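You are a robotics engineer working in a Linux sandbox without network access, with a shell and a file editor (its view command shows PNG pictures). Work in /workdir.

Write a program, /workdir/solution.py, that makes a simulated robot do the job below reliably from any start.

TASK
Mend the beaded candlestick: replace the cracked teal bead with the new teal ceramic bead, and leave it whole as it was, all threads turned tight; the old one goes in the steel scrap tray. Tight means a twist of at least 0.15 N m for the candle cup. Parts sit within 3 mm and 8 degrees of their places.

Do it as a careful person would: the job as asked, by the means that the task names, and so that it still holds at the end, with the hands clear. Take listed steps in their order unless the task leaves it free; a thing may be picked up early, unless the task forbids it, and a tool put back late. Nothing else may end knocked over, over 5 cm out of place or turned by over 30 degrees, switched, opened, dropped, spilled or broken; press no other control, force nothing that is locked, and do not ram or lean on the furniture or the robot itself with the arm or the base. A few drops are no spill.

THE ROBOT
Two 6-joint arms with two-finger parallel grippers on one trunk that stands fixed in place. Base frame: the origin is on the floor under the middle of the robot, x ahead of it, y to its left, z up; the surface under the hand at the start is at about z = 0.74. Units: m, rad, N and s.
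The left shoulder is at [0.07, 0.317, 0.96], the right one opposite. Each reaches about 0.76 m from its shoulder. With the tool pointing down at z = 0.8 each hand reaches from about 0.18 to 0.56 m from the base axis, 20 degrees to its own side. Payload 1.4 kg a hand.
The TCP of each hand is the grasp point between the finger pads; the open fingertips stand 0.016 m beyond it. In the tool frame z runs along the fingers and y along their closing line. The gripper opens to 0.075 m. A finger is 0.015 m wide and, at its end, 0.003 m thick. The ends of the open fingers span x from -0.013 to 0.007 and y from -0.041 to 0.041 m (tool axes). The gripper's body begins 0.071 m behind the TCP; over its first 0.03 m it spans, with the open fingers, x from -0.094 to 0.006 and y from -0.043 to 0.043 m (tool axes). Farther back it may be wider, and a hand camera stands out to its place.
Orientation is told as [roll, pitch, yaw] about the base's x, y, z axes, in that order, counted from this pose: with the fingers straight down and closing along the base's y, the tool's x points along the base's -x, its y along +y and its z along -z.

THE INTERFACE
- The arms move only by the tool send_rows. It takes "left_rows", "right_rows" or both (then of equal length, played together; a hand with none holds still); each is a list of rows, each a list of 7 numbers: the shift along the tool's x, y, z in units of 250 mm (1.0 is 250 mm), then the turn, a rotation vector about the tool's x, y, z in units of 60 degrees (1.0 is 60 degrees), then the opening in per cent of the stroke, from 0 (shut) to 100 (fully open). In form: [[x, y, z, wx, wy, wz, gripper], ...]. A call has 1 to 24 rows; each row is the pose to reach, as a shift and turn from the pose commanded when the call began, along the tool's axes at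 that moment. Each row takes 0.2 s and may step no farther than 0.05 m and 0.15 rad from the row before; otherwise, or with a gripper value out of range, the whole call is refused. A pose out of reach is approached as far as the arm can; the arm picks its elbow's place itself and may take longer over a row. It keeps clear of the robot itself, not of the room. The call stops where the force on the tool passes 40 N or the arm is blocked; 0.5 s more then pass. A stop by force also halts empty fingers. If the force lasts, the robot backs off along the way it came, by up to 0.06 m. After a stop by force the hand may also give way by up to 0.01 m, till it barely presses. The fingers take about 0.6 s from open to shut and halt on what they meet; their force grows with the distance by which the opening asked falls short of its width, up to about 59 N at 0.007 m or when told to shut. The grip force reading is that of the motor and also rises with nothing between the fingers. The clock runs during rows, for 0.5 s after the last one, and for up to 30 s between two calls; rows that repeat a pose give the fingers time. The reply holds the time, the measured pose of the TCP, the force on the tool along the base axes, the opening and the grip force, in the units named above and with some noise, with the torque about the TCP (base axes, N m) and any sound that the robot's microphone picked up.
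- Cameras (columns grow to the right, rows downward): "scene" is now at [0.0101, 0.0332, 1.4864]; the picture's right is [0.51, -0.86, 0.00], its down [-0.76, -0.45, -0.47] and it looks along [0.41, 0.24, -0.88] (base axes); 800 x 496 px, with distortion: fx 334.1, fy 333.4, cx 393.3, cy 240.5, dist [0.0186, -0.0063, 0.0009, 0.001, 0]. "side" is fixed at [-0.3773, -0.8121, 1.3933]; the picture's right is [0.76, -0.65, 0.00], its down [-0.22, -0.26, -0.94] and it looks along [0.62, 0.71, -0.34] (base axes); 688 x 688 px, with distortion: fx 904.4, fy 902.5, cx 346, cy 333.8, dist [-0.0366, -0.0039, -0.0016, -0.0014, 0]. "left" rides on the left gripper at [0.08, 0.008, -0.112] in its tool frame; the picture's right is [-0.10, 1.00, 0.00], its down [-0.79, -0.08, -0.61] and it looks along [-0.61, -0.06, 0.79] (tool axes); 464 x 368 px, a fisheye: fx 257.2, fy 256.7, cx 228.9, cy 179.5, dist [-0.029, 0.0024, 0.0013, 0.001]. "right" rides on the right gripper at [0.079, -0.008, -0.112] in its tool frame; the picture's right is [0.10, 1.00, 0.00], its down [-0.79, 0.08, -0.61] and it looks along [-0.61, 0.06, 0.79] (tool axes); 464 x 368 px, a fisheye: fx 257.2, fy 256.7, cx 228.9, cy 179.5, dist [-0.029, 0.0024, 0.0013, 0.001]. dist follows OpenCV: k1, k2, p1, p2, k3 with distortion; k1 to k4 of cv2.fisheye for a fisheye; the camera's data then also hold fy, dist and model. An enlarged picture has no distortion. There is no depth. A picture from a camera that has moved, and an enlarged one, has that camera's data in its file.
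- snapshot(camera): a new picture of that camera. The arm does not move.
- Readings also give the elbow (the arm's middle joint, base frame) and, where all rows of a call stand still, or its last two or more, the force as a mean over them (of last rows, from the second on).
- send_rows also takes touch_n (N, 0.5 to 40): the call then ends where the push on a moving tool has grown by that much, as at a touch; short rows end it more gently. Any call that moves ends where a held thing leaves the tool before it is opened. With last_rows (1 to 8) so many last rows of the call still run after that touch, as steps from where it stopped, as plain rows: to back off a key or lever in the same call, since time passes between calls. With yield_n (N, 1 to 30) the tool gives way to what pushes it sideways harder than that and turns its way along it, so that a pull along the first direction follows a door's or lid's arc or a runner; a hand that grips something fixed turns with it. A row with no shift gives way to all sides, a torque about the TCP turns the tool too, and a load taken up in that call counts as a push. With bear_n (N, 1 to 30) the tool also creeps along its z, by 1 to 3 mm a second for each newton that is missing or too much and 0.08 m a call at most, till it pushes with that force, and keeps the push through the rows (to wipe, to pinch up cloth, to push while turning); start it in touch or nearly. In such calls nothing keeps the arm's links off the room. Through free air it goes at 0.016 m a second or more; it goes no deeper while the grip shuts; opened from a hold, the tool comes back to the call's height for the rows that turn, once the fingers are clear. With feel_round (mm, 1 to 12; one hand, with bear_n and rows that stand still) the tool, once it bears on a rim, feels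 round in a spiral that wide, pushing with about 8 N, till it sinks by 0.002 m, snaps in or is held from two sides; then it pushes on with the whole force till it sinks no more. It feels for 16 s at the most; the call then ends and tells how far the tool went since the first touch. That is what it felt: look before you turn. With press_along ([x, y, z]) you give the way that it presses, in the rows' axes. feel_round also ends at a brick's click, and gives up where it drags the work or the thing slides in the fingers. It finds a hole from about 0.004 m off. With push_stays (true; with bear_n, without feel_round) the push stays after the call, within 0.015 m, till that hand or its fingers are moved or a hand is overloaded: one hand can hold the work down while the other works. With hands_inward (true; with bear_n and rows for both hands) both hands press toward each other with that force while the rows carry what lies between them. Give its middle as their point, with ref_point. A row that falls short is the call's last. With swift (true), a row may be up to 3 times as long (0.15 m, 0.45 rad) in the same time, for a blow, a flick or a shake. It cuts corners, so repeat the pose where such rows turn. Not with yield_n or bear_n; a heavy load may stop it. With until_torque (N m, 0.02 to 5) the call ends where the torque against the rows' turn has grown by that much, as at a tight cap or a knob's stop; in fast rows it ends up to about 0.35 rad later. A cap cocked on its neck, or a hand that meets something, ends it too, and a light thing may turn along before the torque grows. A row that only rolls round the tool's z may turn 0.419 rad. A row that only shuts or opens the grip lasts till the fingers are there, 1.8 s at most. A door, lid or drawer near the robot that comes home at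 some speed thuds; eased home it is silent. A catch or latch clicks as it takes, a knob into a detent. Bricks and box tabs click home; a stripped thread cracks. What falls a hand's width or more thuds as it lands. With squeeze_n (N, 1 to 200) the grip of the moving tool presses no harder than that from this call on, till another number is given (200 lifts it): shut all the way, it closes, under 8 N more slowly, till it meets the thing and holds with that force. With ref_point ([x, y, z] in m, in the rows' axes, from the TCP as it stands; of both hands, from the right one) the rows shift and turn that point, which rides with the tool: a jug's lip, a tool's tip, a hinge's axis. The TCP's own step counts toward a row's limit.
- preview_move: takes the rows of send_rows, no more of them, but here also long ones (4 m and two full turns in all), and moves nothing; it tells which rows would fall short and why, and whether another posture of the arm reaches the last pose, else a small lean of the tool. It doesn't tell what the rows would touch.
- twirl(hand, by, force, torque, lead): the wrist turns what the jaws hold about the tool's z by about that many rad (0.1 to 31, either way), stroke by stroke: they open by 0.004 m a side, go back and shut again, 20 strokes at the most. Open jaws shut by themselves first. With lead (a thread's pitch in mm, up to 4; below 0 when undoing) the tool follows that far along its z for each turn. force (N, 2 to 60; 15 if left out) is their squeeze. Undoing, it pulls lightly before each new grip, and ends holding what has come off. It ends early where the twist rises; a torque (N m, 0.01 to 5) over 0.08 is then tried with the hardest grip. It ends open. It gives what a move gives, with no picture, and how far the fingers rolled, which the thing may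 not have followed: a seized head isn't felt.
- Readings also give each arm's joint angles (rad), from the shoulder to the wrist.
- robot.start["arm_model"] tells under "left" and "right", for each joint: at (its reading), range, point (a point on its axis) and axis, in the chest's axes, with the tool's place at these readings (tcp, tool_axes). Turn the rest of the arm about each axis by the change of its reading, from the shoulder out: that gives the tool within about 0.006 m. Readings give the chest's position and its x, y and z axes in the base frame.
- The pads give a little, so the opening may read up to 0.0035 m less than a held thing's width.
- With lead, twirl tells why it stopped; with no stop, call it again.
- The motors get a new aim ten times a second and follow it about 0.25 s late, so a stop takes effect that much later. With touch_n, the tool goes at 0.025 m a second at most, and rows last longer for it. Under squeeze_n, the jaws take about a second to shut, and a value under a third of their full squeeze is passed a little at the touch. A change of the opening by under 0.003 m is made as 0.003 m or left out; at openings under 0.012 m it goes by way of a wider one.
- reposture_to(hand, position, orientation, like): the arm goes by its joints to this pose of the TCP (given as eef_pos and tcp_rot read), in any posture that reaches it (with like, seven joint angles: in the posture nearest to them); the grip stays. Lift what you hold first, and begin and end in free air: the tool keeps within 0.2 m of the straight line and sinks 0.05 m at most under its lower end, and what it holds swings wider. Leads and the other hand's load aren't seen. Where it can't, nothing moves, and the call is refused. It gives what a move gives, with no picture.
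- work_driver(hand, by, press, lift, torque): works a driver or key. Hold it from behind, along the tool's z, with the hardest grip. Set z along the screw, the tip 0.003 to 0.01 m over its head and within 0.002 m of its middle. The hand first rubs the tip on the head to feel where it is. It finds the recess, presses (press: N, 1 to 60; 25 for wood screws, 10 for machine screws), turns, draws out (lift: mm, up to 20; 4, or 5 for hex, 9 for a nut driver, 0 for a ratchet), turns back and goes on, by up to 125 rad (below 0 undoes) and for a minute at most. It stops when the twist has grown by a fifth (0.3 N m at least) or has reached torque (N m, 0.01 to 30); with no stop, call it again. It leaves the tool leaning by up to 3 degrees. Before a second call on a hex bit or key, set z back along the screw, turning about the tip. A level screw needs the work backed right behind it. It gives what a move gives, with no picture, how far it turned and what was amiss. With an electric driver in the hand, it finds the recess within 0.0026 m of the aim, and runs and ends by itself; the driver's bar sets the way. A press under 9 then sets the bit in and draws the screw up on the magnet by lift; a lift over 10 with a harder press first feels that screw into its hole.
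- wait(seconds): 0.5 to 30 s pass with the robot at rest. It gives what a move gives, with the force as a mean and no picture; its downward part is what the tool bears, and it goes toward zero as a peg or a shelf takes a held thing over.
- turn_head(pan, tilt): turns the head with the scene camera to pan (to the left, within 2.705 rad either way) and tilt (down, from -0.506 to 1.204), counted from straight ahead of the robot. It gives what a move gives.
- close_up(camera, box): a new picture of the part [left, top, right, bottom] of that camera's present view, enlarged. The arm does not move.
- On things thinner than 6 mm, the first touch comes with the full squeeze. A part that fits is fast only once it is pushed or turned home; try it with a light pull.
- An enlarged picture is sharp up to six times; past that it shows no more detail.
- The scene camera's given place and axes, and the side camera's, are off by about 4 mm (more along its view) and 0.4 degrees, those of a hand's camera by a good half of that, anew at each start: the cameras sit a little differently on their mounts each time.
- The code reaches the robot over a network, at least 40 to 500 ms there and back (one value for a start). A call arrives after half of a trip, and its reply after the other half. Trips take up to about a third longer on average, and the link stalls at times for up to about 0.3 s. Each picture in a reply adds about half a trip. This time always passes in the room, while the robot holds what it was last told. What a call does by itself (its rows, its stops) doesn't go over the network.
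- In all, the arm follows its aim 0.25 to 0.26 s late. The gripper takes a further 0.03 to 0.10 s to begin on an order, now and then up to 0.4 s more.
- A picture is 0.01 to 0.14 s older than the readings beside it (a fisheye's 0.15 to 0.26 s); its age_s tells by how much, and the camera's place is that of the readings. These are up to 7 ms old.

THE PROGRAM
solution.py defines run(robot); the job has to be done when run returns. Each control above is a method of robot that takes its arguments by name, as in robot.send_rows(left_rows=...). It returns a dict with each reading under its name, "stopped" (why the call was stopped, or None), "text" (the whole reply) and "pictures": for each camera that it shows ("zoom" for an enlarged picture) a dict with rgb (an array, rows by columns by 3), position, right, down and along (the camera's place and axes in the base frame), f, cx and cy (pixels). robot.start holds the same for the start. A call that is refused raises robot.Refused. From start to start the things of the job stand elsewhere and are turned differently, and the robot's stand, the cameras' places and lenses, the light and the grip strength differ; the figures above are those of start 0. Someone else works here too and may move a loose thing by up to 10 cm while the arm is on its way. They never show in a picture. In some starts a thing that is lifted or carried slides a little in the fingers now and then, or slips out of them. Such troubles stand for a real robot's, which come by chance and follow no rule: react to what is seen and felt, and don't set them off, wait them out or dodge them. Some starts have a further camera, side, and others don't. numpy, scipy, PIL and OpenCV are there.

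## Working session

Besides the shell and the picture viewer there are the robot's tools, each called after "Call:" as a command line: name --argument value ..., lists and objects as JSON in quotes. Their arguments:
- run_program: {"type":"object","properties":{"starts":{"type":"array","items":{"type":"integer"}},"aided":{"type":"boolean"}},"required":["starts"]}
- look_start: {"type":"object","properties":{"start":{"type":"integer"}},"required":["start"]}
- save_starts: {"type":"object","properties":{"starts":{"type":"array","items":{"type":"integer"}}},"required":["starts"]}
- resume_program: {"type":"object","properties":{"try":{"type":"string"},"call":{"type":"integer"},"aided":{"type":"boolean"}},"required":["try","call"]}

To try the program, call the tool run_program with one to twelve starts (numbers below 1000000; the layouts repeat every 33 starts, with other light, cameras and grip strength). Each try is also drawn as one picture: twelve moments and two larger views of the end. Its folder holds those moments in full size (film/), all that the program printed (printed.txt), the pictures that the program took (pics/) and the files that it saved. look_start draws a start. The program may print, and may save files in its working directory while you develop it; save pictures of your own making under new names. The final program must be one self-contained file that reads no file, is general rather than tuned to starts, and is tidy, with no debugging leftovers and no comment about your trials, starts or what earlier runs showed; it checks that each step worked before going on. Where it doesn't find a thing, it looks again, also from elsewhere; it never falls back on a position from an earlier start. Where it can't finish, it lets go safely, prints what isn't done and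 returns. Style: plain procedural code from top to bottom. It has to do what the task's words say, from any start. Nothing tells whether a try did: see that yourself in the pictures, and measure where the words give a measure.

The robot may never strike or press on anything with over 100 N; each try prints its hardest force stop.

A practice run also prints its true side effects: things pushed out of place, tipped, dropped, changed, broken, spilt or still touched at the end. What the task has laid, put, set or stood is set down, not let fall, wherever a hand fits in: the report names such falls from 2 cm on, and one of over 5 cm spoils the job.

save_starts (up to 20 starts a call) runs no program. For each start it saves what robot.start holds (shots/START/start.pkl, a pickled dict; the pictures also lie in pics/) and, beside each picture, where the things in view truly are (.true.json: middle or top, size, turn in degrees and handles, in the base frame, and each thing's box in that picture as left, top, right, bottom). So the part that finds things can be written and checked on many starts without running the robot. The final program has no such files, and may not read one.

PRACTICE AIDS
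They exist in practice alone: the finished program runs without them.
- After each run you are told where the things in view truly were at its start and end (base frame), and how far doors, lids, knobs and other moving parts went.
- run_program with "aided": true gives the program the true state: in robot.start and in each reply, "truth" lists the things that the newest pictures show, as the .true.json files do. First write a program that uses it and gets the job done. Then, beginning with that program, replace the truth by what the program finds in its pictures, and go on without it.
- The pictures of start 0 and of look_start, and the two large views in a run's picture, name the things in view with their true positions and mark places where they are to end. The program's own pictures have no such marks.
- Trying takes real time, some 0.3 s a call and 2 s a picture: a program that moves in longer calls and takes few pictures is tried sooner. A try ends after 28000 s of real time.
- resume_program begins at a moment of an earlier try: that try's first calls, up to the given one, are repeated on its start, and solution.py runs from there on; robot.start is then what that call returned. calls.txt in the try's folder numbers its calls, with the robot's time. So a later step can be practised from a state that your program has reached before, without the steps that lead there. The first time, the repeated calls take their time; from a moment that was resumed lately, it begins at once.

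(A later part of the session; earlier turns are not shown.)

```bash
cd /workdir; cat dev/src/2_vision.py; cat dev/build.sh; cat dev/dbg.py
```

```text
# ---------------------------------------------------------------- pictures

def camera_axes(pic):
    return np.array([pic["right"], pic["down"], pic["along"]], float)


def project(pic, points):
    x = (np.asarray(points, float) - pic["position"]) @ camera_axes(pic).T
    if pic.get("model") == "fisheye":
        r = np.hypot(x[..., 0], x[..., 1]) + 1e-12
        angle = np.arctan2(r, x[..., 2])
        u = x[..., :2] * (angle * np.polyval([*pic["dist"][::-1], 1], angle ** 2) / r)[..., None]
    else:
        u = x[..., :2] / np.maximum(x[..., 2:], 1e-3)
        if "dist" in pic:
            k1, k2, p1, p2, k3 = pic["dist"]
            a, b, r2 = u[..., 0], u[..., 1], (u ** 2).sum(-1)
            gain = np.polyval([k3, k2, k1, 1], np.minimum(r2, 4))
            u = np.stack([a * gain + 2 * p1 * a * b + p2 * (r2 + 2 * a * a),
                          b * gain + p1 * (r2 + 2 * b * b) + 2 * p2 * a * b], -1)
    return u * [pic["f"], pic.get("fy", pic["f"])] + [pic["cx"], pic["cy"]]


def sample(image, pixels):
    pixels = pixels.astype(np.float32)
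    return cv2.remap(image, pixels[..., 0], pixels[..., 1], cv2.INTER_LINEAR)


def tints(rgb):
    """Log ratios of blue to green and of green to red, and the brightness."""
    r, g, b = np.moveaxis(np.asarray(rgb, np.float32) + 4, -1, 0)
    return np.log(b / g), np.log(g / r), r + g + b


def has_colour(rgb, colour):
    blue, green, light = tints(rgb)
    return {"teal": (green > 0.25) & (blue < 0.25),
            "blue": (green > -0.3) & (blue > 0.3),
            "red": (green < -0.65) & (blue > -0.45),
            "white": (np.abs(green) < 0.3) & (np.abs(blue + 0.1) < 0.3) & (light > 200),
            "brass": (green > -0.75) & (green < 0.05) & (blue < -0.55)}[colour]


def in_view(pic, points):
    """Which points lie inside the picture, and not behind the hand that carries the camera."""
    pixels = project(pic, points)
    seen = ((pixels > 3) & (pixels < np.array(pic["rgb"].shape[1::-1]) - 4)).all(1)
    if "hand" in pic:
        tcp, axes, gap = pic["hand"]
        eye, ends = (pic["position"] - tcp) @ axes / MM, (points - tcp) @ axes / MM
        ray = ends - eye
        across = np.where(np.abs(ray[:, 1]) < 1e-6, 1e-6, ray[:, 1])
        for depth in (-0.7, 1.5, 4, 7, 11, 15):
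            share = (np.sign(across) * (gap / 2 / MM + depth) - eye[1]) / across
            x, _, z = (eye + ray * share[:, None]).T
            seen &= ~((share < 1) & (x < 8) & (z < 17) & (x - z > -21) & (depth < 4.5 + 0.18 * (15.5 - z)))
        seen &= eye[0] + ray[:, 0] * (-PALM / MM - eye[2]) / np.maximum(ray[:, 2], 1e-6) > 8
    return seen


def covered(points, eye, solids):
    """Which points (in the shape's frame) lie behind its solids."""
    way = eye - points
    way /= np.linalg.norm(way, axis=1)[:, None]
    steps = np.r_[np.arange(1, 30, 1.0), np.arange(30, 170, 2.0)] * MM
    trail = points[:, None] + way[:, None] * steps[:, None]
    radius, hidden = np.hypot(trail[..., 0], trail[..., 1]), np.zeros(len(points), bool)
    for s in solids:
        hidden |= (radius < np.interp(trail[..., 2], s[:, 1], s[:, 0], left=0, right=0) - 0.25 * MM).any(1)
    return hidden


def space_out(points, pixels, spacing):
    """Points evenly spaced along a polyline in the picture, with the line's normals there."""
    edges = np.diff(pixels, axis=0)
    lengths = np.linalg.norm(edges, axis=1) + 1e-9
    run_up = np.r_[0, np.cumsum(lengths)]
    at = np.arange(min(spacing, run_up[-1]) / 2, run_up[-1] - 1e-3, max(spacing, run_up[-1] / 200))
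    i = np.searchsorted(run_up, at, side="right") - 1
    share = ((at - run_up[i]) / lengths[i])[:, None]
    return points[i] * (1 - share) + points[i + 1] * share, np.c_[edges[i, 1], -edges[i, 0]] / lengths[i, None]


def outline(pic, shape, place, axes):
    """The visible outline: points (as offsets from place) and their normals in the picture."""
    pieces = []
    for profile in shape.get("solids", []) + [ring[None] for ring in shape.get("rings", [])]:
        points = surface(profile)
        pixels = project(pic, points @ axes.T + place)
        hull = cv2.convexHull(pixels.astype(np.float32), returnPoints=False)[:, 0]
        hull = np.r_[hull, hull[0]]
        pieces.append(space_out(points[hull], pixels[hull], 4))
    for line in shape.get("lines", []):
        pieces.append(space_out(line, project(pic, line @ axes.T + place), 2))
    points, normals = map(np.concatenate, zip(*pieces))
    hidden = covered(points, (pic["position"] - place) @ axes, shape.get("solids", []) + shape.get("hiders", []))
    return points[~hidden] @ axes.T, normals[~hidden]


def gradients(pic, blur):
    if blur not in pic:
        lab = cv2.GaussianBlur(cv2.cvtColor(pic["rgb"].astype(np.float32) / 255, cv2.COLOR_RGB2Lab), (0, 0), blur)
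        pic[blur] = [cv2.Sobel(lab, cv2.CV_32F, dx, 1 - dx, scale=1 / 8) for dx in (1, 0)]
    return pic[blur]


def best_shift(pic, pixels, normals, reach):
    """The shift, up to reach pixels, that lays an outline best on edges of the same direction."""
    gx, gy = gradients(pic, 1.5)
    xx, yy, xy = (gx * gx).sum(-1), (gy * gy).sum(-1), (gx * gy).sum(-1)
    field = cv2.GaussianBlur(np.dstack([xx - yy, 2 * xy]) / (xx + yy + 1)[..., None], (0, 0), 2)
    (height, width), reach = xx.shape, int(reach)
    field = np.pad(field, ((2 * reach,) * 2, (2 * reach,) * 2, (0, 0)))
    votes = np.zeros((2 * reach + 1,) * 2, np.float32)
    for (u, v), (a, b) in zip(np.round(pixels).astype(int), normals):
        if -reach <= u < width + reach and -reach <= v < height + reach:
            window = field[v + reach:v + 3 * reach + 1, u + reach:u + 3 * reach + 1]
            votes += window @ np.float32([a * a - b * b, 2 * a * b])
    return np.array(np.unravel_index(votes.argmax(), votes.shape))[::-1] - reach


def edge_offsets(pic, pixels, normals, spread):
    """For each outline point: how far along its normal the likeliest edge lies, and how sure that is."""
    steps = np.arange(-np.ceil(2.5 * spread) - 1, np.ceil(2.5 * spread) + 1.1, 0.5)
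    probes = pixels[:, None] + normals[:, None] * steps[:, None]
    tangents = np.c_[-normals[:, 1], normals[:, 0]][:, None]
    gx, gy = (sum(sample(g, probes + k * tangents) for k in (-1.5, 0, 1.5)) / 3 for g in gradients(pic, 1.0))
    nx, ny = normals[:, None, None, 0], normals[:, None, None, 1]
    strength = np.sqrt(np.maximum(((gx * nx + gy * ny) ** 2 - 3 * (gy * nx - gx * ny) ** 2).sum(-1), 0))
    peaks = np.zeros(strength.shape, bool)
    peaks[:, 1:-1] = (strength[:, 1:-1] >= strength[:, :-2]) & (strength[:, 1:-1] > strength[:, 2:])
    worth = peaks * strength / (strength + 1.5) * np.exp(-0.5 * (steps / spread) ** 2)
    i, j = np.arange(len(pixels)), np.clip(worth.argmax(1), 1, len(steps) - 2)
    before, top, after = strength[i, j - 1], strength[i, j], strength[i, j + 1]
    fine = np.clip(0.5 * (before - after) / np.minimum(before - 2 * top + after, -1e-6), -1, 1)
    return steps[j] + 0.5 * fine, worth[i, j]


def fit(pic, shape, place, axes=np.eye(3), reach=0.0, rise=0.02, tilt=0.004, spin=1e-4, spread=6.0):
    """Fit a shape to a picture, from a guess that is off by up to reach across the view.

    rise, tilt and spin say how far its height and its turn may differ from the guess.
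    """
    place, guess, guess_axes = np.array(place, float), np.array(place, float), axes
    if reach:
        offsets, normals = outline(pic, shape, place, axes)
        middle = offsets.mean(0) + place
        scale = (middle - pic["position"]) @ pic["along"] / pic["f"]
        shift = best_shift(pic, project(pic, offsets + place), normals, min(reach / scale, 150))
        ray = middle + camera_axes(pic)[:2].T @ shift * scale - pic["position"]
        place += pic["position"] + ray * (middle[2] - pic["position"][2]) / ray[2] - middle
    prior = np.diag(1 / np.array([0.05, 0.05, rise, tilt, tilt, spin]) ** 2)
    for sigma in np.geomspace(spread, 1.2, 8):
        offsets, normals = outline(pic, shape, place, axes)
        seen = in_view(pic, offsets + place)
        if seen.sum() < 12:
            return SimpleNamespace(place=place, axes=axes, score=0.0)
        offsets, normals = offsets[seen], normals[seen]
        pixels = project(pic, offsets + place)
        misses, worth = edge_offsets(pic, pixels, normals, sigma)
        motions = (*np.eye(3), *[np.cross(axis, offsets) for axis in axes.T])
        slopes = np.stack([((project(pic, offsets + place + 1e-5 * m) - pixels) * normals).sum(1) / 1e-5
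                           for m in motions], 1)
        pull, step = prior @ np.r_[guess - place, turn_of(axes.T @ guess_axes)], np.zeros(6)
        for _ in range(4):
            weights = worth / (1 + ((misses - slopes @ step) / (0.6 * sigma)) ** 2) / (10 * sigma)
            step = np.linalg.solve(slopes.T @ (slopes * weights[:, None]) + prior,
                                   slopes.T @ (weights * misses) + pull)
        place, axes = place + step[:3], axes @ turn(step[3:])
    found = SimpleNamespace(place=place, axes=axes, score=worth.mean() * min(1, 2.5 * seen.mean()))
    dbg.fitted(pic, shape, guess, guess_axes, found, pixels, worth, reach, rise, tilt)  #DEV
    return found


def colours_at(pic, found, profile):
    """The picture's colours on circles round a part's axis."""
    return sample(pic["rgb"], project(pic, surface(np.array(profile)) @ found.axes.T + found.place)[None])


def is_part(pic, name, found, least=0.4):
    """Whether the outline fits, and the body has the part's colour. With a clear outline, most of it may be glare."""
    part = PARTS[name]
    body = colours_at(pic, found, [(0.35 * part.width, 0.7 * part.height), (0.25 * part.width, 0.35 * part.height)])
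    dbg.log('   is', name, 'score %.2f colour %.2f' % (found.score, has_colour(body, part.colour).mean()))  #DEV
    return found.score > least and has_colour(body, part.colour).mean() > np.clip(0.75 - found.score, 0.1, 0.3)


def hole_contrast(pic, name, found):
    """How dark a bead is where its hole should be. Its outline alone may leave two axes open."""
    if name == "cup":
        return 0.0
    middle = PARTS[name].height / 2
    side = np.sign((pic["position"] - found.place) @ found.axes[:, 2] - middle)
    hole, face = (np.median(tints(colours_at(pic, found, [(radius, middle + side * (middle - depth))]))[2])
                  for radius, depth in ((1.5 * MM, 1.2 * MM), (7 * MM, 0.2 * MM)))
    return np.clip(1 - hole / face, 0, 0.5)


def fit_resting(pic, name, spot, reach, rise):
    """Fit a loose part in each way that it may rest near a spot. Returns the best fit, or None."""
    def stands(found):
        return tilt_of(name, found.axes[:, 2]) < STANDING

    def merit(found):
        return found.score + 0.4 * hole_contrast(pic, name, found) + 0.03 * stands(found)

    shape, fits = part_shape(name), []
    wide = 0.2 * PARTS[name].radius * pic["f"] / np.linalg.norm(spot - pic["position"])
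    for axes in resting_axes(name):
        tilt, spread = (0.03, 5) if abs(axes[2, 2]) > 0.99 else (0.2, wide)
        fits.append(fit(pic, shape, base_place(name, spot, axes), axes, reach, rise, tilt, spread=spread))
    for spread in (1.5 * wide, wide):
        fits += [fit(pic, shape, found.place, found.axes, 0.004, rise, 0.2, spread=spread)
                 for found in sorted(fits, key=merit)[-4:] if not stands(found)]
    dbg.rested(name, fits, [hole_contrast(pic, name, f) for f in fits], [merit(f) for f in fits])  #DEV
    best = max(fits, key=merit)
    return best if is_part(pic, name, best) else None


#!/bin/sh
# build.sh [final]: join the sources; final strips the development lines
cd /workdir/dev; cat src/[1-9]*.py > main.py
if [ "$1" = final ]; then grep -v '#DEV$' main.py > ../solution.py; else cp main.py ../solution.py; fi
python3 -m py_compile ../solution.py && wc -l ../solution.py
"""Development logging only."""
import numpy as np, cv2, os, sys, pickle, time
cv2.setNumThreads(1)
LIVE=os.path.exists('.link')
LOG=open('log.txt','w') if LIVE else sys.stdout
FITS=open('fits.pkl','wb') if LIVE else None
np.set_printoptions(suppress=True,linewidth=200,precision=4)
N=dict(calls=0,pics=0,t=0,last={},fit=0); T0=time.time(); KEEP=[]
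def log(*a): print(*a,file=LOG,flush=True)
def called(job,control,reply):
    if time.time()-T0>4500 or reply.get('t',0)>3000: log('WATCHDOG'); raise SystemExit('watchdog')
    N['calls']+=1; N['t']=reply.get('t',0); N['pics']+=len(reply.get('pictures') or {})
    for p in (reply.get('pictures') or {}).values(): p['call']=N['calls']
    if reply.get('pictures'):
        for t in reply.get('truth') or []:
            if 'centre' not in t: continue
            k=t['name']+(' hi' if t['name']=='brass spacer' and not 0.79<t['centre'][2]<0.796 else ''); v=(np.array(t['centre']),t['tilt'],t['yaw']); o=N['last'].get(k)
            if o is None or np.linalg.norm(v[0]-o[0])>0.006 or abs(v[1]-o[1])>2 or (k in('candlestick foot','candle cup') and abs(v[2]-o[2])>4):
                log('      TRUE',k,v[0],'tilt',v[1],'yaw',v[2]); N['last'][k]=v
def moved(arm,now,goal,reply,options):
    p,R=now; n=arm.name; extra=[l for l in reply['text'].split('\n') if not l.startswith(('left','right','chest','head','t:','stopped','truth'))]
    log('    #%d t%.0f %s p%s e%s a%.1f y%.0f F%s Tz%.2f g%.1f/%.0f %s %s %s'%(N['calls'],N['t'],n[0],np.round(p*1000,1),np.round((p-goal[0])*1000,1),np.degrees(np.linalg.norm(R[:,2]-goal[1][:,2])),np.degrees(np.arctan2(-R[0,1],R[1,1])),np.round(reply[n+'_wrist_force']).astype(int),reply[n+'_wrist_torque'][2],reply[n+'_finger_gap']*1000,reply[n+'_finger_force'],options or '',(reply['stopped'] or '')[:300],extra or ''))
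    if np.linalg.norm(p-goal[0])>0.015: log('  TEXT',[l for l in reply['text'].split('\n') if not l.startswith(('left_','right_','chest','head','t:','truth'))])
def fitted(pic,shape,guess,guess_axes,found,pixels,worth,reach,rise,tilt):
    rec=dict(call=pic.get('call'),pic={k:v for k,v in pic.items() if isinstance(k,str) and k!='rgb'},shape=shape,guess=guess,guess_axes=guess_axes,place=found.place,axes=found.axes,score=found.score,pixels=pixels.astype(np.float32),worth=worth.astype(np.float32),reach=reach,rise=rise,tilt=tilt)
    if FITS: pickle.dump(rec,FITS); FITS.flush()
    else: KEEP.append(rec)
def rested(name,fits,holes,merits):
    k=np.argsort(merits)[::-1][:4]
    log('   rests',name,' | '.join('%s s%.2f h%.2f'%(np.round(fits[i].axes[:,2],2),fits[i].score,holes[i]) for i in k),'|| up s%.2f h%.2f'%(fits[0].score,holes[0]))
DROPS={}
def begin(job,g):
    """development only: let go of parts in the air to practise the recovery"""
    if not DROPS: return
    travel=g['travel']; left=dict(DROPS); g['MOST_MISHAPS']=30; g['MOST_STEPS']=120
    def dropping(arm,tcp,axes,gap=None):
        if arm.held and left.get(arm.held,0)>0 and g['apart'](tcp,job.stick)>0.05 and g['pose'](arm)[0][2]>job.table+0.15:
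            left[arm.held]-=1; p,R=g['pose'](arm); rng=np.random.default_rng(int(job.now['t']*10))
            d=np.r_[(tcp-p)[:2],0]; d*=min(1,0.13/np.linalg.norm(d)); y=g['yaw_and_lean'](R)[0]
            g['move'](arm,p+d,g['facing'](y,rng.uniform(.1,.5)),0.02)
            g['move'](arm,p+d-[0,0,rng.uniform(.03,.1)],None,0.02)
            log('   (test drop)'); g['play'](arm,[g['pose'](arm)]*3,[.075]*3); g['play'](arm,[g['pose'](arm)]*5,[0.]*5)
        return travel(arm,tcp,axes,gap)
    g['travel']=dropping
def surveyed(job,v):
    bench=job.bench.room>0; o=v.top.copy(); o[~bench]=o[~bench]//2+np.uint8([0,0,100]); o[bench&~v.wood]=o[bench&~v.wood]//2+np.uint8([127,0,127])
    for x,y,h in job.bench.tall: cv2.circle(o,(int(round((y+.7)/.0025)),int(round((x-.15)/.0025))),1,(255,int(255*(1-h/.27)),0),-1)
    N['map']=o[::-1,::-1]
    if LIVE: cv2.imwrite('map%d.png'%N['calls'],np.r_[v.top[::-1,::-1],o[::-1,::-1]][...,::-1]); log('survey real %.0f cpu %.0f'%(time.time()-T0,time.process_time()))
def aftermath(job,g):
    try:
        for a in job.arms: g['call'](job,'snapshot',camera=a.name)
        if not any(a.held for a in job.arms): g['survey'](job)
    except Exception as e: log('aftermath',e)

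MEASURE=False
def measure_twist(job,arm,g):
    if not MEASURE: return
    h=g['regrip_cup'](arm,-0.3); tcp=g['pose'](arm)[0]; T=[]
    g['play'](arm,[g['pose'](arm)]*8,bear_n=18)
    for k in range(14):
        p,R=g['pose'](arm); y=g['yaw_and_lean'](R)[0]
        r=g['call'](job,'send_rows',**{arm.name+'_rows':[[0,0,0,0,0,-0.07,0]]*3}); T.append((round(np.degrees(g['yaw_and_lean'](g['pose'](arm)[1])[0]),1),r[arm.name+'_wrist_torque'][2],r[arm.name+'_wrist_force'][2]))
    log('UNDO',' '.join('%.0f:%.2f(%.0f)'%t for t in T))
    g['play'](arm,[g['pose'](arm)]*5,bear_n=1)
    g['release'](arm,0.047); g['move'](arm,job.stick+g['UP']*0.21)
    g['screw_tight'](arm)
```

```bash
cd /workdir; cat dev/src/3_arms.py
```

```text
# ---------------------------------------------------------------- the arms

def new_job(robot):
    job = SimpleNamespace(robot=robot, now=dict(robot.start), arms=[], table=0.74, stack=list(BROKEN),
                          stick=None, tray=None, bench=None, first_view=None, home=None, worker=None, carrier=None,
                          cup_height=seat(BROKEN[:-1]), loose={"new": None}, lying={}, lost=None, aim=None,
                          shunned=[], in_vain=[], unsure=True, learnt=False, tight=False, done=False)
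    chest = np.array(robot.start["chest position"])
    for name in ("left", "right"):
        model, pic = robot.start["arm_model"][name], robot.start["pictures"][name]
        arm = SimpleNamespace(
            job=job, name=name, zero=np.array(model["at"])[JOINTS], limits=np.array(model["range"])[JOINTS],
            points=np.array(model["point"])[JOINTS] + chest, joint_axes=np.array(model["axis"])[JOINTS],
            tcp=np.array(model["tcp"]) + chest, axes=Rotation.from_matrix(np.array(model["tool_axes"]).T).as_matrix(),
            lens={key: pic[key] for key in ("f", "fy", "cx", "cy", "dist", "model", "rgb")},
            offsets=np.zeros(6), shift=np.zeros(3), mount=np.zeros(6), sightings=[], tips=None,
            gap=STROKE, held=None, grasp=None, width=None)
        _, tcp, axes = read_pose(arm)
        arm.eye = axes.T @ (pic["position"] - tcp)
        arm.eye_axes = Rotation.from_matrix(axes.T @ camera_axes(pic).T).as_matrix()
        job.arms.append(arm)
    return job


def call(job, control, **arguments):
    try:
        reply = getattr(job.robot, control)(**arguments)
    except job.robot.Refused as refusal:
        raise Mishap(f"{control} was refused: {refusal}") from refusal
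    job.now.update(reply)
    dbg.called(job, control, reply)  #DEV
    return reply


def reading(arm, what):
    return np.array(arm.job.now[f"{arm.name}_{what}"])


def read_pose(arm):
    axes = Rotation.from_euler("xyz", reading(arm, "tcp_rot")).as_matrix() @ FINGERS_DOWN
    return reading(arm, "joint angles")[JOINTS], reading(arm, "eef_pos"), axes


def chain(arm, angles):
    """The tool's place and axes at these joint angles, then the joints' places and axes."""
    spin, shift, points, axes = np.eye(3), np.zeros(3), np.zeros((6, 3)), np.zeros((6, 3))
    for i in range(6):
        points[i], axes[i] = spin @ arm.points[i] + shift, spin @ arm.joint_axes[i]
        joint = turn(arm.joint_axes[i] * (angles[i] - arm.zero[i]))
        shift, spin = shift + spin @ (arm.points[i] - joint @ arm.points[i]), spin @ joint
    return spin @ arm.tcp + shift, spin @ arm.axes, points, axes


def solve(arm, tcp, axes, angles):
    """Joint angles for a tool pose, or None."""
    angles = np.array(angles, float)
    for _ in range(30):
        place, tool, points, joint_axes = chain(arm, angles)
        miss = np.r_[tcp - arm.shift - place, 0.2 * cv2.Rodrigues(axes @ tool.T)[0][:, 0]]
        if miss @ miss < 1e-10:
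            return angles
        slopes = np.vstack([np.cross(joint_axes, place - points).T, 0.2 * joint_axes.T])
        step = np.linalg.solve(slopes.T @ slopes + 1e-5 * np.eye(6), slopes.T @ miss)
        angles += step * min(1, 0.4 / np.abs(step).max())
    return None


def polar(arm, point):
    """Bearing and distance of a point from the arm's own upright axis."""
    x, y = (np.asarray(point)[..., :2] - arm.points[0, :2]).T
    return np.arctan2(y, x), np.hypot(x, y)


def reaches(arm, tcp, axes, margin=0.05):
    bearing = polar(arm, tcp)[0]
    angles = solve(arm, tcp, axes, [-bearing, 0.6, 1.6, 0.9, 1.57, yaw_and_lean(axes)[0] - bearing])
    return angles is not None and angles[2] > 0.5 and (
        np.abs(angles - arm.offsets - arm.limits.mean(1)) < np.ptp(arm.limits, axis=1) / 2 - margin).all()


def eased(arm, tcp, axes):
    """A pose, with the fingers leaning out a little if the wrist cannot bend far enough for it."""
    bearing = polar(arm, tcp)[0]
    for lean in np.arange(0, 0.2, 0.015):
        leaning = turn(lean * np.array([np.sin(bearing), -np.cos(bearing), 0])) @ axes
        if reaches(arm, tcp, leaning, 0.025):
            return tcp, leaning
    return tcp, axes


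def true_pose(arm, angles, tcp, axes, offsets):
    """A pose as read, corrected for the offsets of the joints."""
    read, true = chain(arm, angles), chain(arm, angles + offsets)
    return tcp + true[0] - read[0], true[1] @ read[1].T @ axes


def pose(arm):
    tcp, axes = true_pose(arm, *read_pose(arm), arm.offsets)
    return tcp + arm.shift, axes


def eye_pose(arm, tcp, axes, mount):
    return tcp + axes @ (arm.eye + mount[:3]), axes @ turn(mount[3:]) @ arm.eye_axes


def check_hold(arm, reply):
    """If the held part has left the fingers, open them and note where it was lost."""
    job, name = arm.job, arm.held
    if name and ("left the tool" in (reply["stopped"] or "") or reading(arm, "finger_gap") < 0.6 * arm.width):
        if name != "cup" or "cup" not in job.stack:
            job.lost, job.loose[name] = name, np.r_[pose(arm)[0][:2], job.table]
        release(arm, arm.width + 0.018)
        raise Mishap(f"the {name} part slipped out of the fingers")


def play(arm, path, gaps=None, **options):
    """Run through true poses, one to a row. Returns whether the call was stopped early."""
    gaps = gaps or [arm.gap] * len(path)
    for first in range(0, len(path), 24):
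        angles, rows = read_pose(arm)[0] + arm.offsets, []
        for tcp, axes in [pose(arm)] + [eased(arm, *row) for row in path[first:first + 24]]:
            solved = solve(arm, tcp, axes, angles)
            angles = angles if solved is None else solved
            rows.append(true_pose(arm, angles, tcp, axes, -arm.offsets))
        start, tool = rows[0]
        rows = [[*(tool.T @ (tcp - start) / 0.25), *(turn_of(tool.T @ axes) / (np.pi / 3)), 100 * gap / STROKE]
                for (tcp, axes), gap in zip(rows[1:], gaps[first:])]
        reply = call(arm.job, "send_rows", **{f"{arm.name}_rows": np.round(rows, 6).tolist()}, **options)
        arm.gap = gaps[first + len(rows) - 1]
        dbg.moved(arm, pose(arm), path[first + len(rows) - 1], reply, options)  #DEV
        check_hold(arm, reply)
        if "leant on" in reply["text"] and path[-1][0][2] < path[0][0][2] - 0.002:
            raise Mishap("the arm touched something on its way down")
        if reply["stopped"]:
            return True
        if np.linalg.norm(pose(arm)[0] - path[first + len(rows) - 1][0]) > 0.025:
            raise Mishap("the hand fell short of its aim")
    return False


def line(start, end, step=0.03, spin=0.12):
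    """Poses along the straight way between two poses, without the first."""
    shift, twist = end[0] - start[0], turn_of(end[1] @ start[1].T)
    count = int(max(1, np.ceil(np.linalg.norm(shift) / step), np.ceil(np.linalg.norm(twist) / spin)))
    return [(start[0] + shift * k / count, turn(twist * k / count) @ start[1]) for k in range(1, count + 1)]


def move(arm, tcp, axes=None, step=0.03):
    now = pose(arm)
    if play(arm, line(now, (tcp, now[1] if axes is None else axes), step)):
        raise Mishap("the hand was stopped on its way")


def settle(arm, tcp, axes, within=0.0012):
    """Move to a pose, and once more if the soft joints have left the hand short of it."""
    move(arm, tcp, axes, 0.02)
    if np.linalg.norm(pose(arm)[0] - tcp) > within:
        move(arm, tcp, axes)


def shut(arm, name, place, part_axes=np.eye(3)):
    """Grip the part whose base is at this place, and check that it is between the fingers."""
    squeeze, width = CUP_SQUEEZE if name == "cup" else BEAD_SQUEEZE, width_across(name, part_axes, pose(arm)[1])
    play(arm, [pose(arm)], [0.0], squeeze_n=squeeze)
    for _ in range(3):
        if reading(arm, "finger_force") < 0.5 * squeeze:
            play(arm, [pose(arm)] * 2)
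    if abs(reading(arm, "finger_gap") + 0.0018 - width) > 0.005:
        release(arm, 2 * PARTS[name].radius + 0.018)
        raise Mishap(f"the fingers missed the {name} part")
    tcp, axes = pose(arm)
    arm.held, arm.width, arm.grasp = name, width, (axes.T @ (place - tcp), axes.T @ part_axes)


def release(arm, gap):
    arm.held = None
    play(arm, [pose(arm)] * 2, [min(gap, STROKE)] * 2)


def grip_point(place, tip, axes):
    """Where the TCP goes for the fingertips to take a part at the height tip over a place."""
    return place + UP * (tip + 0.004 + 0.006 * np.linalg.norm(axes[:2, 2])) - axes[:, 2] * (FINGERTIP - 0.004)


def way_up(arm, tcp, axes, level=CRUISE):
    """The two corners of the way from a working pose up to a level: straight up, then inward."""
    top = max(tcp[2], arm.job.table + level)
    (bearing, distance), (yaw, lean) = polar(arm, tcp), yaw_and_lean(axes)
    inward = np.array([np.cos(bearing), np.sin(bearing)]) * max(0, distance - WORK_RADIUS - 0.01)
    return [(np.r_[tcp[:2], min(tcp[2] + HOVER, top)], axes), (np.r_[tcp[:2] - inward, top], facing(yaw, max(lean, 0)))]


def route(arm, start, goal, level):
    """The corners of the way up to a level, round the arm's own axis, and down to the goal."""
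    (rise, leave), (sink, arrive) = way_up(arm, *start, level), way_up(arm, *goal, level)
    ends = np.array([[*polar(arm, tcp), tcp[2], *yaw_and_lean(axes)] for tcp, axes in (leave, arrive)])
    count = int(np.ceil(np.abs((ends[1] - ends[0]) / [0.085, 0.035, 0.035, 0.11, 0.08]).max())) + 1
    swing = [(np.r_[arm.points[0, :2] + distance * np.array([np.cos(bearing), np.sin(bearing)]), z], facing(yaw, lean))
             for bearing, distance, z, yaw, lean in np.linspace(*ends, count)]
    return [rise if reaches(arm, *rise) else start, *swing, sink if reaches(arm, *sink) else goal, goal]


def low_route(arm, start, goal):
    """The corners of a way that stays low over the bench for as long as nothing tall is near."""
    job, corners = arm.job, [start]
    columns, ceiling = obstacles(job), job.table + LOW + 0.03
    if start[0][2] < ceiling:
        under_goal = goal if goal[0][2] < ceiling else (np.r_[goal[0][:2], job.table + LOW], goal[1])
        corners += takewhile(lambda corner: clearance(job, columns, *corner, arm.width) > 0.02,
                             route(arm, start, under_goal, LOW))
    return corners if corners[-1] is goal else corners + route(arm, corners[-1], goal, CRUISE)


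def travel(arm, tcp, axes, gap=None):
    """Go to a pose over everything on the bench. A held part goes gently and low."""
    start, arm.job.aim = pose(arm), (tcp, axes)
    corners = low_route(arm, start, (tcp, axes)) if arm.held else route(arm, start, (tcp, axes), CRUISE)
    path, last = [], start
    for corner in corners:
        if np.linalg.norm(corner[0] - last[0]) > 0.002 or np.abs(corner[1] - last[1]).max() > 0.01:
            path, last = path + line(last, corner, 0.022 if arm.held else 0.045, 0.14), corner
    path.append((tcp, axes))
    top = max(place[2] for place, _ in path)
    rising = min(k for k, (place, _) in enumerate(path) if place[2] > top - 0.002)
    gaps = [arm.gap if gap is None or k < min(rising, 8) else gap for k in range(len(path))]
    if play(arm, path, gaps):
        raise Mishap("the hand was stopped on its way")


def tuck(arm):
    """Take the arm out to its own side, clear of the bench and of the head's view."""
    place = arm.points[0, :2] + [0.09, 0.23 * np.sign(arm.points[0, 1])]
    tcp = np.r_[place, arm.job.table + 0.26]
    if np.linalg.norm(pose(arm)[0] - tcp) > 0.03:
        travel(arm, tcp, facing(0.0))


def take_turn(arm):
    for other in arm.job.arms:
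        if other is not arm:
            tuck(other)


# ---------------------------------------------------------------- looking from the hand

def hand_view(arm, pic):
    """A picture of the hand's camera, with the camera's true place."""
    tcp, axes = pose(arm)
    eye, eye_axes = eye_pose(arm, tcp, axes, arm.mount)
    return {**pic, "position": eye, "right": eye_axes[:, 0], "down": eye_axes[:, 1], "along": eye_axes[:, 2],
            "hand": (tcp, axes, reading(arm, "finger_gap"))}


def wait_till_still(job):
    """Pictures come late, and an arm with its elbow nearly straight is slow to come to rest."""
    time.sleep(2.5 if min(read_pose(arm)[0][2] for arm in job.arms) < 1.0 else 0.45)


def widened(points, margin):
    return np.concatenate([points + margin * np.r_[way, 0] for way in CIRCLE[::24]])


def zoom(job, camera, view, points, least):
    """An enlarged picture of these points, at least so many pixels of the whole view wide."""
    wait_till_still(job)
    size = np.array(view["rgb"].shape[1::-1])
    pixels = project(view, points)
    low, high = pixels.min(0), pixels.max(0)
    side = int(np.clip((high - low).max() + 12, least, 300))
    left, top = np.clip((low + high - side) / 2, 0, size - side).astype(int).tolist()
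    return dict(call(job, "close_up", camera=camera, box=[left, top, left + side, top + side])["pictures"]["zoom"])


def hand_zoom(arm, points, margin):
    return hand_view(arm, zoom(arm.job, arm.name, hand_view(arm, arm.lens), widened(points, margin), 78))


def find_fingertips(arm):
    """See where the hand's camera truly sits, from the fingertips in its picture."""
    tcp, axes = pose(arm)
    shape = finger_shape(reading(arm, "finger_gap"))
    pic = hand_zoom(arm, extent(shape, tcp, axes), 0.008)
    del pic["hand"]
    tips = fit(pic, shape, tcp, axes, reach=0.01, tilt=0.003, spin=0.003)
    dbg.log('tips', np.round(axes.T @ (tips.place - tcp) * 1000, 1), '%.2f' % tips.score)  #DEV
    if tips.score > 0.55:
        arm.tips = camera_axes(pic) @ (tips.place - pic["position"])
        calibrate(arm)


def calibrate(arm):
    """Find the joints' offsets and the camera's mounting that best explain what the camera has seen."""
    def errors(x):
        offsets, mount, mark = x[:6], x[6:12], x[12:]
        misses = [offsets / np.radians([0.2, 0.4, 0.4, 2, 2, 2]), mount / ([0.003] * 3 + [0.004] * 3),
                  (mark - start[12:]) / [0.05, 0.05, 0.005]]
        if arm.tips is not None:
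            eye, eye_axes = eye_pose(arm, np.zeros(3), np.eye(3), mount)
            misses.append((eye + eye_axes @ arm.tips) / 0.0003)
        for read, point, upright in arm.sightings:
            eye, eye_axes = eye_pose(arm, *true_pose(arm, *read, offsets), mount)
            misses += [(eye + eye_axes @ point - mark - 0.12 * UP) / 0.0006, (eye_axes @ upright)[:2] / 0.002]
        return np.concatenate(misses)

    x = start = np.r_[arm.offsets, arm.mount, arm.job.stick[:2], arm.job.table]
    for _ in range(3):
        misses = errors(x)
        slopes = np.stack([(errors(x + 1e-5 * way) - misses) / 1e-5 for way in np.eye(len(x))], 1)
        x = x - np.linalg.lstsq(slopes, misses, rcond=None)[0]
    arm.offsets, arm.mount = x[:6], x[6:12]
    dbg.log('calib', np.round(np.degrees(x[:6]), 2), np.round(x[6:9] * 1000, 1), np.round(np.degrees(x[9:12]), 2), np.round(x[12:] * 1000, 1), 'rms %.2f' % errors(x).std())  #DEV
    return x[12:], errors(x).std()


def see_stick(arm, pic, reach=0.008, hiders=()):
    """The candlestick's place, from its foot and rod. A cup that is not at its seat only hides things."""
    job = arm.job
    shape = stick_shape([name for name in job.stack if name != "cup"])
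    shape["hiders"] += list(hiders)
    found = fit(pic, shape, job.stick, reach=reach)
    dbg.log('   stick', np.round(found.place * 1000, 1), '%.2f' % found.score)  #DEV
    if found.score < 0.35:
        raise Mishap("the candlestick is not where it was")
    job.stick = found.place
    return found.place


def look_at_whole_stick(arm):
    """Find the candlestick with its cup on, even from a hand whose tilt is not yet known."""
    job = arm.job
    shape = stick_shape(job.stack, with_beads=True)
    pic = hand_zoom(arm, extent(shape, job.stick), 0.02)
    for slant in [(0, 0), *(0.055 * CIRCLE[::12]), *(0.1 * CIRCLE[6::12])]:
        found = fit(pic, shape, job.stick, turn([*slant, 0]), reach=0.03, tilt=0.06, spread=14)
        found = fit(pic, shape, found.place, found.axes, reach=0.005, tilt=0.06, spread=8)
        dbg.log('whole', np.round(found.place * 1000, 1), np.round(np.degrees(found.axes[:2, 2]), 2), '%.2f' % found.score)  #DEV
        if found.score > 0.48:
            return pic, found
    raise Mishap("the candlestick is not where it was")


def see_held(arm, pic):
    """Find where the held part is now, as it may have slid in the fingers. Returns None if it is not seen."""
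    tcp, axes = pose(arm)
    found = fit(pic, part_shape(arm.held), tcp + axes @ arm.grasp[0], axes @ arm.grasp[1], reach=0.012, tilt=0.08)
    dbg.log('   held', arm.held, np.round(axes.T @ (found.place - tcp) * 1000, 1), 'was', np.round(arm.grasp[0] * 1000, 1), 'tilt', np.round(np.degrees(found.axes[:2, 2]), 1))  #DEV
    if not is_part(pic, arm.held, found):
        return None
    arm.grasp = (axes.T @ (found.place - tcp), axes.T @ found.axes)
    return found


def held_extent(arm):
    tcp, axes = pose(arm)
    return extent(part_shape(arm.held), tcp + axes @ arm.grasp[0], axes @ arm.grasp[1])
```

```bash
cd /workdir; cat dev/src/4_bench.py
```

```text
# ---------------------------------------------------------------- the bench from above

def disc(radius):
    return cv2.getStructuringElement(cv2.MORPH_ELLIPSE, (2 * int(radius / CELL) + 1,) * 2)


def depth_inside(mask):
    return cv2.distanceTransform(mask.astype(np.uint8), cv2.DIST_L2, 5) * CELL


def share_under(mask, kernel):
    return cv2.filter2D(mask.astype(np.float32), -1, kernel.astype(np.float32) / kernel.sum())


def unlike(image, other):
    """How much two pictures differ in each cell, from 0 to 1."""
    return np.minimum(np.linalg.norm(image.astype(np.float32) - other, axis=2) / 40, 1)


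def look_down(job, arm=None):
    """A new picture, from the head or an arm's hand, laid out on the table's plane with the bare wood marked."""
    camera = arm.name if arm else "scene"
    wait_till_still(job)
    pic = dict(call(job, "snapshot", camera=camera)["pictures"][camera])
    pic = hand_view(arm, pic) if arm else pic
    top = sample(pic["rgb"], project(pic, np.dstack([GRID, np.full(GRID.shape[:2], job.table)])))
    top = cv2.GaussianBlur(top, (0, 0), 1.0)
    blue, green, light = tints(top)
    core = (np.abs(GRID - [0.42, 0]) < [0.15, 0.4]).all(2) & (blue < -0.2) & (light > 150)
    if core.sum() < 1000:
        raise Mishap("the bench is not in view")
    core &= light > 0.6 * np.percentile(light[core], 90)
    light = light / np.median(light[core])
    wood = (blue < np.median(blue[core]) + 0.18) & (light > 0.55)
    wood &= (green > np.percentile(green[core], 5) - 0.1) & (green < 0.04)   # overexposed wood turns yellow
    grey = ~wood & (np.abs(green) < 0.25) & (np.abs(blue) < 0.3) & (light > 0.33)
    return SimpleNamespace(arm=arm, pic=pic, top=top, light=light, wood=wood, grey=grey)


def map_bench(job, view):
    """Find the bench top, and the large things on it, which rise steeply from their near edges."""
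    _, labels, stats, _ = cv2.connectedComponentsWithStats(cv2.erode(view.wood.astype(np.uint8), disc(0.008)))
    bare = cv2.dilate((labels == 1 + stats[1:, cv2.CC_STAT_AREA].argmax()).astype(np.uint8), disc(0.008))
    hull = cv2.convexHull(cv2.findNonZero(np.uint8(depth_inside(bare) > 0.03)))
    bench = depth_inside(cv2.fillConvexPoly(np.ones_like(bare), hull, 0)) < 0.03
    cores = bench & (depth_inside(bare == 0) > 0.075)
    large = (bare == 0) & (depth_inside(~cores) < 0.11)
    sight = GRID - view.pic["position"][:2]
    ahead = GRID + 0.02 * sight / np.linalg.norm(sight, axis=2, keepdims=True)
    near_edges = ~large & (sample(depth_inside(large), (ahead - GRID[0, 0])[..., ::-1] / CELL) > 0.009)
    columns = np.dstack([GRID, np.minimum(2.4 * depth_inside(~near_edges), 0.27)])
    tall = bench & large & (depth_inside(large) < 0.14)
    job.bench = SimpleNamespace(room=depth_inside(bench & ~large), tall=columns[::5, ::5][tall[::5, ::5]])
    dbg.surveyed(job, view)  #DEV


def views(job):
    """Views of the bench, one after another: from the head with the arms out of the way, then from the hands."""
    for pan in (0.0, 0.3, -0.3):
        for arm in job.arms:
            tuck(arm)
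        call(job, "turn_head", pan=pan, tilt=1.0)
        view = look_down(job)
        if pan == 0:
            job.first_view = job.first_view or view
            map_bench(job, view)
        yield view
    for arm in sorted(job.arms, key=lambda arm: arm is not job.worker):
        take_turn(arm)
        for bearing in np.array([-0.7, -0.25, 0.25]) * np.sign(arm.points[0, 1]):
            place = arm.points[0, :2] + 0.33 * np.array([np.cos(bearing), np.sin(bearing)])
            travel(arm, np.r_[place, job.table + 0.24], facing(bearing), STROKE)
            yield look_down(job, arm)


def room_at(job, places):
    """Distance from places to the bench's edge or to the large things that stand on it."""
    cells = (np.reshape(places, (1, -1, 3))[..., :2] - GRID[0, 0]) / CELL
    return sample(job.bench.room, cells[..., ::-1])[0]


def under(job, view, cell, height):
    """The place on the table under a thing that is seen in this cell and is so high."""
    seen, eye = GRID.reshape(-1, 2)[cell], view.pic["position"]
    return np.r_[seen + (eye[:2] - seen) * height / (eye[2] - job.table), job.table]


def peaks(job, view, mask, radius, height):
    """Places on the bench where a mask holds a round patch of this radius, the clearest first."""
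    match = share_under(mask, disc(radius)) - 0.5 * share_under(mask, disc(radius + 0.015))
    cells = np.flatnonzero((match == cv2.dilate(match, disc(0.025))) & (match > 0.1))
    places = []
    for cell in sorted(cells, key=lambda cell: -match.flat[cell]):
        place = under(job, view, cell, height)
        if room_at(job, place)[0] > 0 and all(apart(place, other) > 0.015 for other in places):
            places.append(place)
    return places


def view_zoom(job, view, shape, place):
    points = extent(shape, place)
    if view.arm:
        return hand_zoom(view.arm, points, 0.025)
    return zoom(job, "scene", view.pic, widened(points, 0.02), 100)


def spot_stick(job, view):
    """Look for the candlestick wherever its blue or its red bead may be."""
    shape, guesses = stick_shape(job.stack, with_beads=True), []
    for name in {"blue", "red"} & set(job.stack):
        height = seat(job.stack[:job.stack.index(name)]) + PARTS[name].height / 2
        guesses += peaks(job, view, has_colour(view.top, name), 0.014, height)[:4]
    rough = [fit(view.pic, shape, guess, reach=0.02, rise=0.002, spread=2) for guess in guesses]
    for guess in sorted(rough, key=lambda found: -found.score)[:3]:
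        found = fit(view_zoom(job, view, shape, guess.place), shape, guess.place, reach=0.02, rise=0.003, tilt=0.01)
        dbg.log('spot stick', np.round(found.place * 1000, 1), '%.2f %.2f' % (guess.score, found.score), len(rough))  #DEV
        if found.score > 0.42:
            job.stick = np.r_[found.place[:2], job.table]
            return True
    return False


def spot_tray(job, view):
    """The tray is a grey rectangle with wood all round it. What is neither hides it and does not count."""
    scale = 1 / (1 - TRAY[2] / (view.pic["position"][2] - job.table))
    cells, best = np.dstack(np.mgrid[-44:45, -44:45]) * CELL, (0.0,)
    for yaw in np.arange(0, np.pi, np.pi / 18):
        outside = (np.abs(cells @ turn(UP * yaw)[:2, :2]) - scale * TRAY[:2] / 2).max(2)
        match = job.bench.room > 0.03
        for kernel, right in ((outside < -0.002, view.grey), (np.abs(outside - 0.01) < 0.007, view.wood)):
            match = match * share_under(right, kernel) / np.maximum(share_under(view.grey | view.wood, kernel), 0.5)
        best = max(best, (match.max(), yaw, match.argmax()))
    dbg.log('spot tray', np.round(under(job, view, best[2], TRAY[2]) * 1000, 1), np.round(np.degrees(best[1])), '%.2f' % best[0])  #DEV
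    if best[0] > 0.6:
        job.tray = (under(job, view, best[2], TRAY[2]), turn(UP * best[1]))
    return best[0] > 0.6


def over_tray(job, place, margin):
    return job.tray is not None and (np.abs((place - job.tray[0]) @ job.tray[1])[:2] < TRAY[:2] / 2 + margin).all()


def scrapped(job):
    return "old" in job.loose and over_tray(job, job.loose["old"], -0.008)


def cells_of(job, view, points):
    """The grid cells, as columns and rows, in which these points are seen."""
    eye = view.pic["position"]
    seen = eye[:2] + (points[:, :2] - eye[:2]) * (eye[2] - job.table) / (eye[2] - points[:, 2:])
    return (seen - GRID[0, 0])[:, ::-1] / CELL


def silhouettes(job, view, known):
    """The cells that show the candlestick or one of the known loose parts."""
    mask, things = np.zeros(GRID.shape[:2], np.uint8), []
    if job.stick is not None:
        things = [extent({"solids": [solid]}, job.stick) for solid in stick_shape(job.stack, with_beads=True)["solids"]]
    for name in known:
        axes = job.lying.get(name, np.eye(3))
        things.append(extent(part_shape(name), base_place(name, job.loose[name], axes), axes))
    for points in things:
        cv2.fillConvexPoly(mask, cv2.convexHull(np.int32(np.round(cells_of(job, view, points)))), 1)
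    return mask


def note_part(job, name, found):
    job.loose[name] = np.r_[spot_of(name, found)[:2], job.table]
    job.lying.pop(name, None)
    if tilt_of(name, found.axes[:, 2]) > STANDING:
        job.lying[name] = found.axes


def likely_places(job, view, name, known):
    """Where a patch of the part's size has its colour and, as the head sees it, was not there at first."""
    part, mask = PARTS[name], has_colour(view.top, PARTS[name].colour)
    if part.colour == "white":
        mask &= ~view.wood
    if part.colour == "brass":   # much like the wood, so it has to stand out from it
        plain = np.where(job.bench.room[..., None] > 0, view.top, np.median(view.top[view.wood], 0)).astype(np.uint8)
        mask = (mask + 0.5 * (view.wood & ~mask)) * unlike(plain, cv2.medianBlur(plain, 31))
    if view.arm is None and job.loose[name] is not None:
        mask = mask * unlike(view.top, job.first_view.top)
    in_reach = np.min([apart(GRID, arm.points[0]) for arm in job.arms], 0) < 0.72
    mask = mask * in_reach * (cv2.dilate(silhouettes(job, view, known), disc(0.005)) == 0)
    places = peaks(job, view, mask, part.radius, part.height / 2)
    places = sorted(places, key=lambda place: name == "white" and over_tray(job, place, 0.005))[:5]
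    return places + [job.loose[name]] * (job.loose[name] is not None)


def spot_part(job, view, name, guesses, known, least):
    """Look closely at each guess for a loose part, and note the first that fits so well."""
    part, taken = PARTS[name], silhouettes(job, view, known)
    twins = [job.loose[other] for other in known if PARTS[other].width == part.width]
    rise, error = (0.012, 0.04) if view.arm and not view.arm.sightings else (0.003, 0.01)

    def free(spot):
        return (sample(taken, cells_of(job, view, (spot + UP * part.waist)[None])[None])[0, 0] == 0
                and all(apart(spot, twin) > part.radius + error for twin in twins))

    for guess in [guess for guess in guesses if free(guess) and in_view(view.pic, guess[None])[0]]:
        found = fit_resting(view_zoom(job, view, part_shape(name), guess), name, guess, 0.02, rise)
        doubt = 0.08 * any(apart(guess, place) < 0.025 for place in job.in_vain)
        dbg.log('spot', name, np.round(guess * 1000), len(guesses), found and np.round(spot_of(name, found) * 1000, 1))  #DEV
        if found and found.score > least + doubt and free(spot_of(name, found)):
            note_part(job, name, found)
            return True
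    return False


def find_things(job):
    """Find the candlestick, the tray and the loose parts, from one view after another. Returns what is missing.

    The parts that are still at their places come first, so that the two teal beads are not mixed up.
    """
    known, stick, tray = [], False, False
    for count, view in enumerate(views(job)):
        stick, tray = stick or spot_stick(job, view), tray or spot_tray(job, view)
        for name, place in list(job.loose.items()):
            if name not in known + [job.lost] and place is not None and spot_part(job, view, name, [place], known, 0.4):
                known.append(name)
        for name in sorted(job.loose, key=lambda name: name == job.lost):
            if stick and name not in known:
                guesses = likely_places(job, view, name, known)
                known += [name] * spot_part(job, view, name, guesses, known, 0.5 if count else 0.4)
        missing = ["candlestick"] * (not stick) + ["tray"] * (not tray) + sorted(set(job.loose) - set(known))
        if not missing:
            break
    return missing


# ---------------------------------------------------------------- finding room

def obstacles(job, without=None):
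    """What the hand has to keep clear of, as upright columns: x, y, radius and height."""
    columns = [(0.145, y, 0.025, 0.16) for y in np.arange(-0.4, 0.41, 0.02)]
    columns += [(x, y, 0.01, height) for x, y, height in job.bench.tall]
    for name, place in job.loose.items():
        if name != without:
            part = PARTS[name]
            columns.append((*place[:2], part.radius, 2 * part.radius if name in job.lying else part.height))
    if without != "stick":
        columns += [(*job.stick[:2], radius, height) for radius, height in
                    ((0.051, 0.011), (0.04, 0.018), (0.024, max(seat(job.stack), ROD_TOP)))]
    middle, axes = job.tray
    rim = np.c_[CIRCLE[::3] / np.abs(CIRCLE[::3]).max(1, keepdims=True), np.zeros(32)] * TRAY / 2
    columns += [(x, y, 0.002, TRAY[2]) for x, y, _ in rim @ axes.T + middle]
    return np.array(columns)


def clearance(job, columns, tcp, axes, gap):
    """The least distance from the hand to the columns and the table. The hand is a set of balls: x, y, z, radius."""
    y = gap / 2 / MM
    half = np.array([(0, y + 2, 10, 6), (-8, y, -6, 13), (-22, y, -35, 22), (-65, y, -58, 20),
                     (-12, 28, -80, 24), (-72, 28, -80, 24)])
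    balls = np.r_[half, half * [1, -1, 1, 1], [(-44, 0, -130, 42), (-44, 0, -190, 55), (-44, 0, -245, 50),
                                               (35, 0, -130, 22), (88, 0, -122, 34)]] * MM
    middles = balls[:, :3] @ axes.T + tcp
    heights = middles[:, 2] - job.table
    beside = np.maximum(apart(middles[:, None], columns) - columns[:, 2], 0)
    above = np.maximum(heights[:, None] - columns[:, 3], 0)
    return min((np.hypot(beside, above) - balls[:, 3:]).min(), (heights - balls[:, 3])[balls[:, 2] < -0.02].min())


def room_for(arm, columns, tcp, axes, gap):
    """The least clearance of the hand at a pose and on the way to it; -1 if the arm does not reach."""
    corners = [(tcp, axes)] + way_up(arm, tcp, axes)
    if not all(reaches(arm, *corner) for corner in corners):
        return -1.0
    way = corners[:1] + line(*corners[:2], 0.03, 1.0) + line(*corners[1:], 0.05, 0.3)
    return min(clearance(arm.job, columns, *step, gap) for step in way)


def times_failed(job, tcp, axes):
    """How often a mishap came near this pose."""
    return sum(apart(tcp, place) < 0.03 and np.abs(axes - tool).max() < 0.3 for place, tool in job.shunned)


def best_grip(arm, places, tip, gap, without=None, leans=(0.0,)):
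    """The tool axes that take a standing part at each of these places with most room, or None."""
    columns, best = obstacles(arm.job, without), (-np.inf, None)
    for lean in leans:
        for twist in TWISTS:
            axes = facing(polar(arm, places[0])[0] + twist, lean)
            points = [grip_point(place, tip, axes) for place in places]
            cost = 0.003 * abs(twist) + 0.04 * abs(lean) + 0.012 * times_failed(arm.job, points[0], axes)
            if 0.025 - cost > best[0]:
                room = min(0.025, *[room_for(arm, columns, tcp, axes, gap) for tcp in points])
                if room > 0.005 and room - cost > best[0]:
                    best = (room - cost, axes)
    return best[1]


def free_places(job, radius, cost, without=None):
    """Places on the bench with room for a round thing, the cheapest first, some way apart."""
    places = np.dstack([GRID, np.full(GRID.shape[:2], job.table)])[::6, ::6][job.bench.room[::6, ::6] > radius + 0.02]
    columns = obstacles(job, without)
    places = places[((apart(places[:, None], columns) - columns[:, 2]).min(1) > radius + 0.025)
                    & (apart(places, job.tray[0]) > 0.06)]
    costs = cost(places) + sum(0.1 * (apart(places, place) < 0.04) for place, _ in job.shunned)
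    chosen = []
    for place in places[np.argsort(costs)][:np.isfinite(costs).sum()]:
        if len(chosen) < 40 and all(apart(place, other) > 0.02 for other in chosen):
            chosen.append(place)
    return chosen
```

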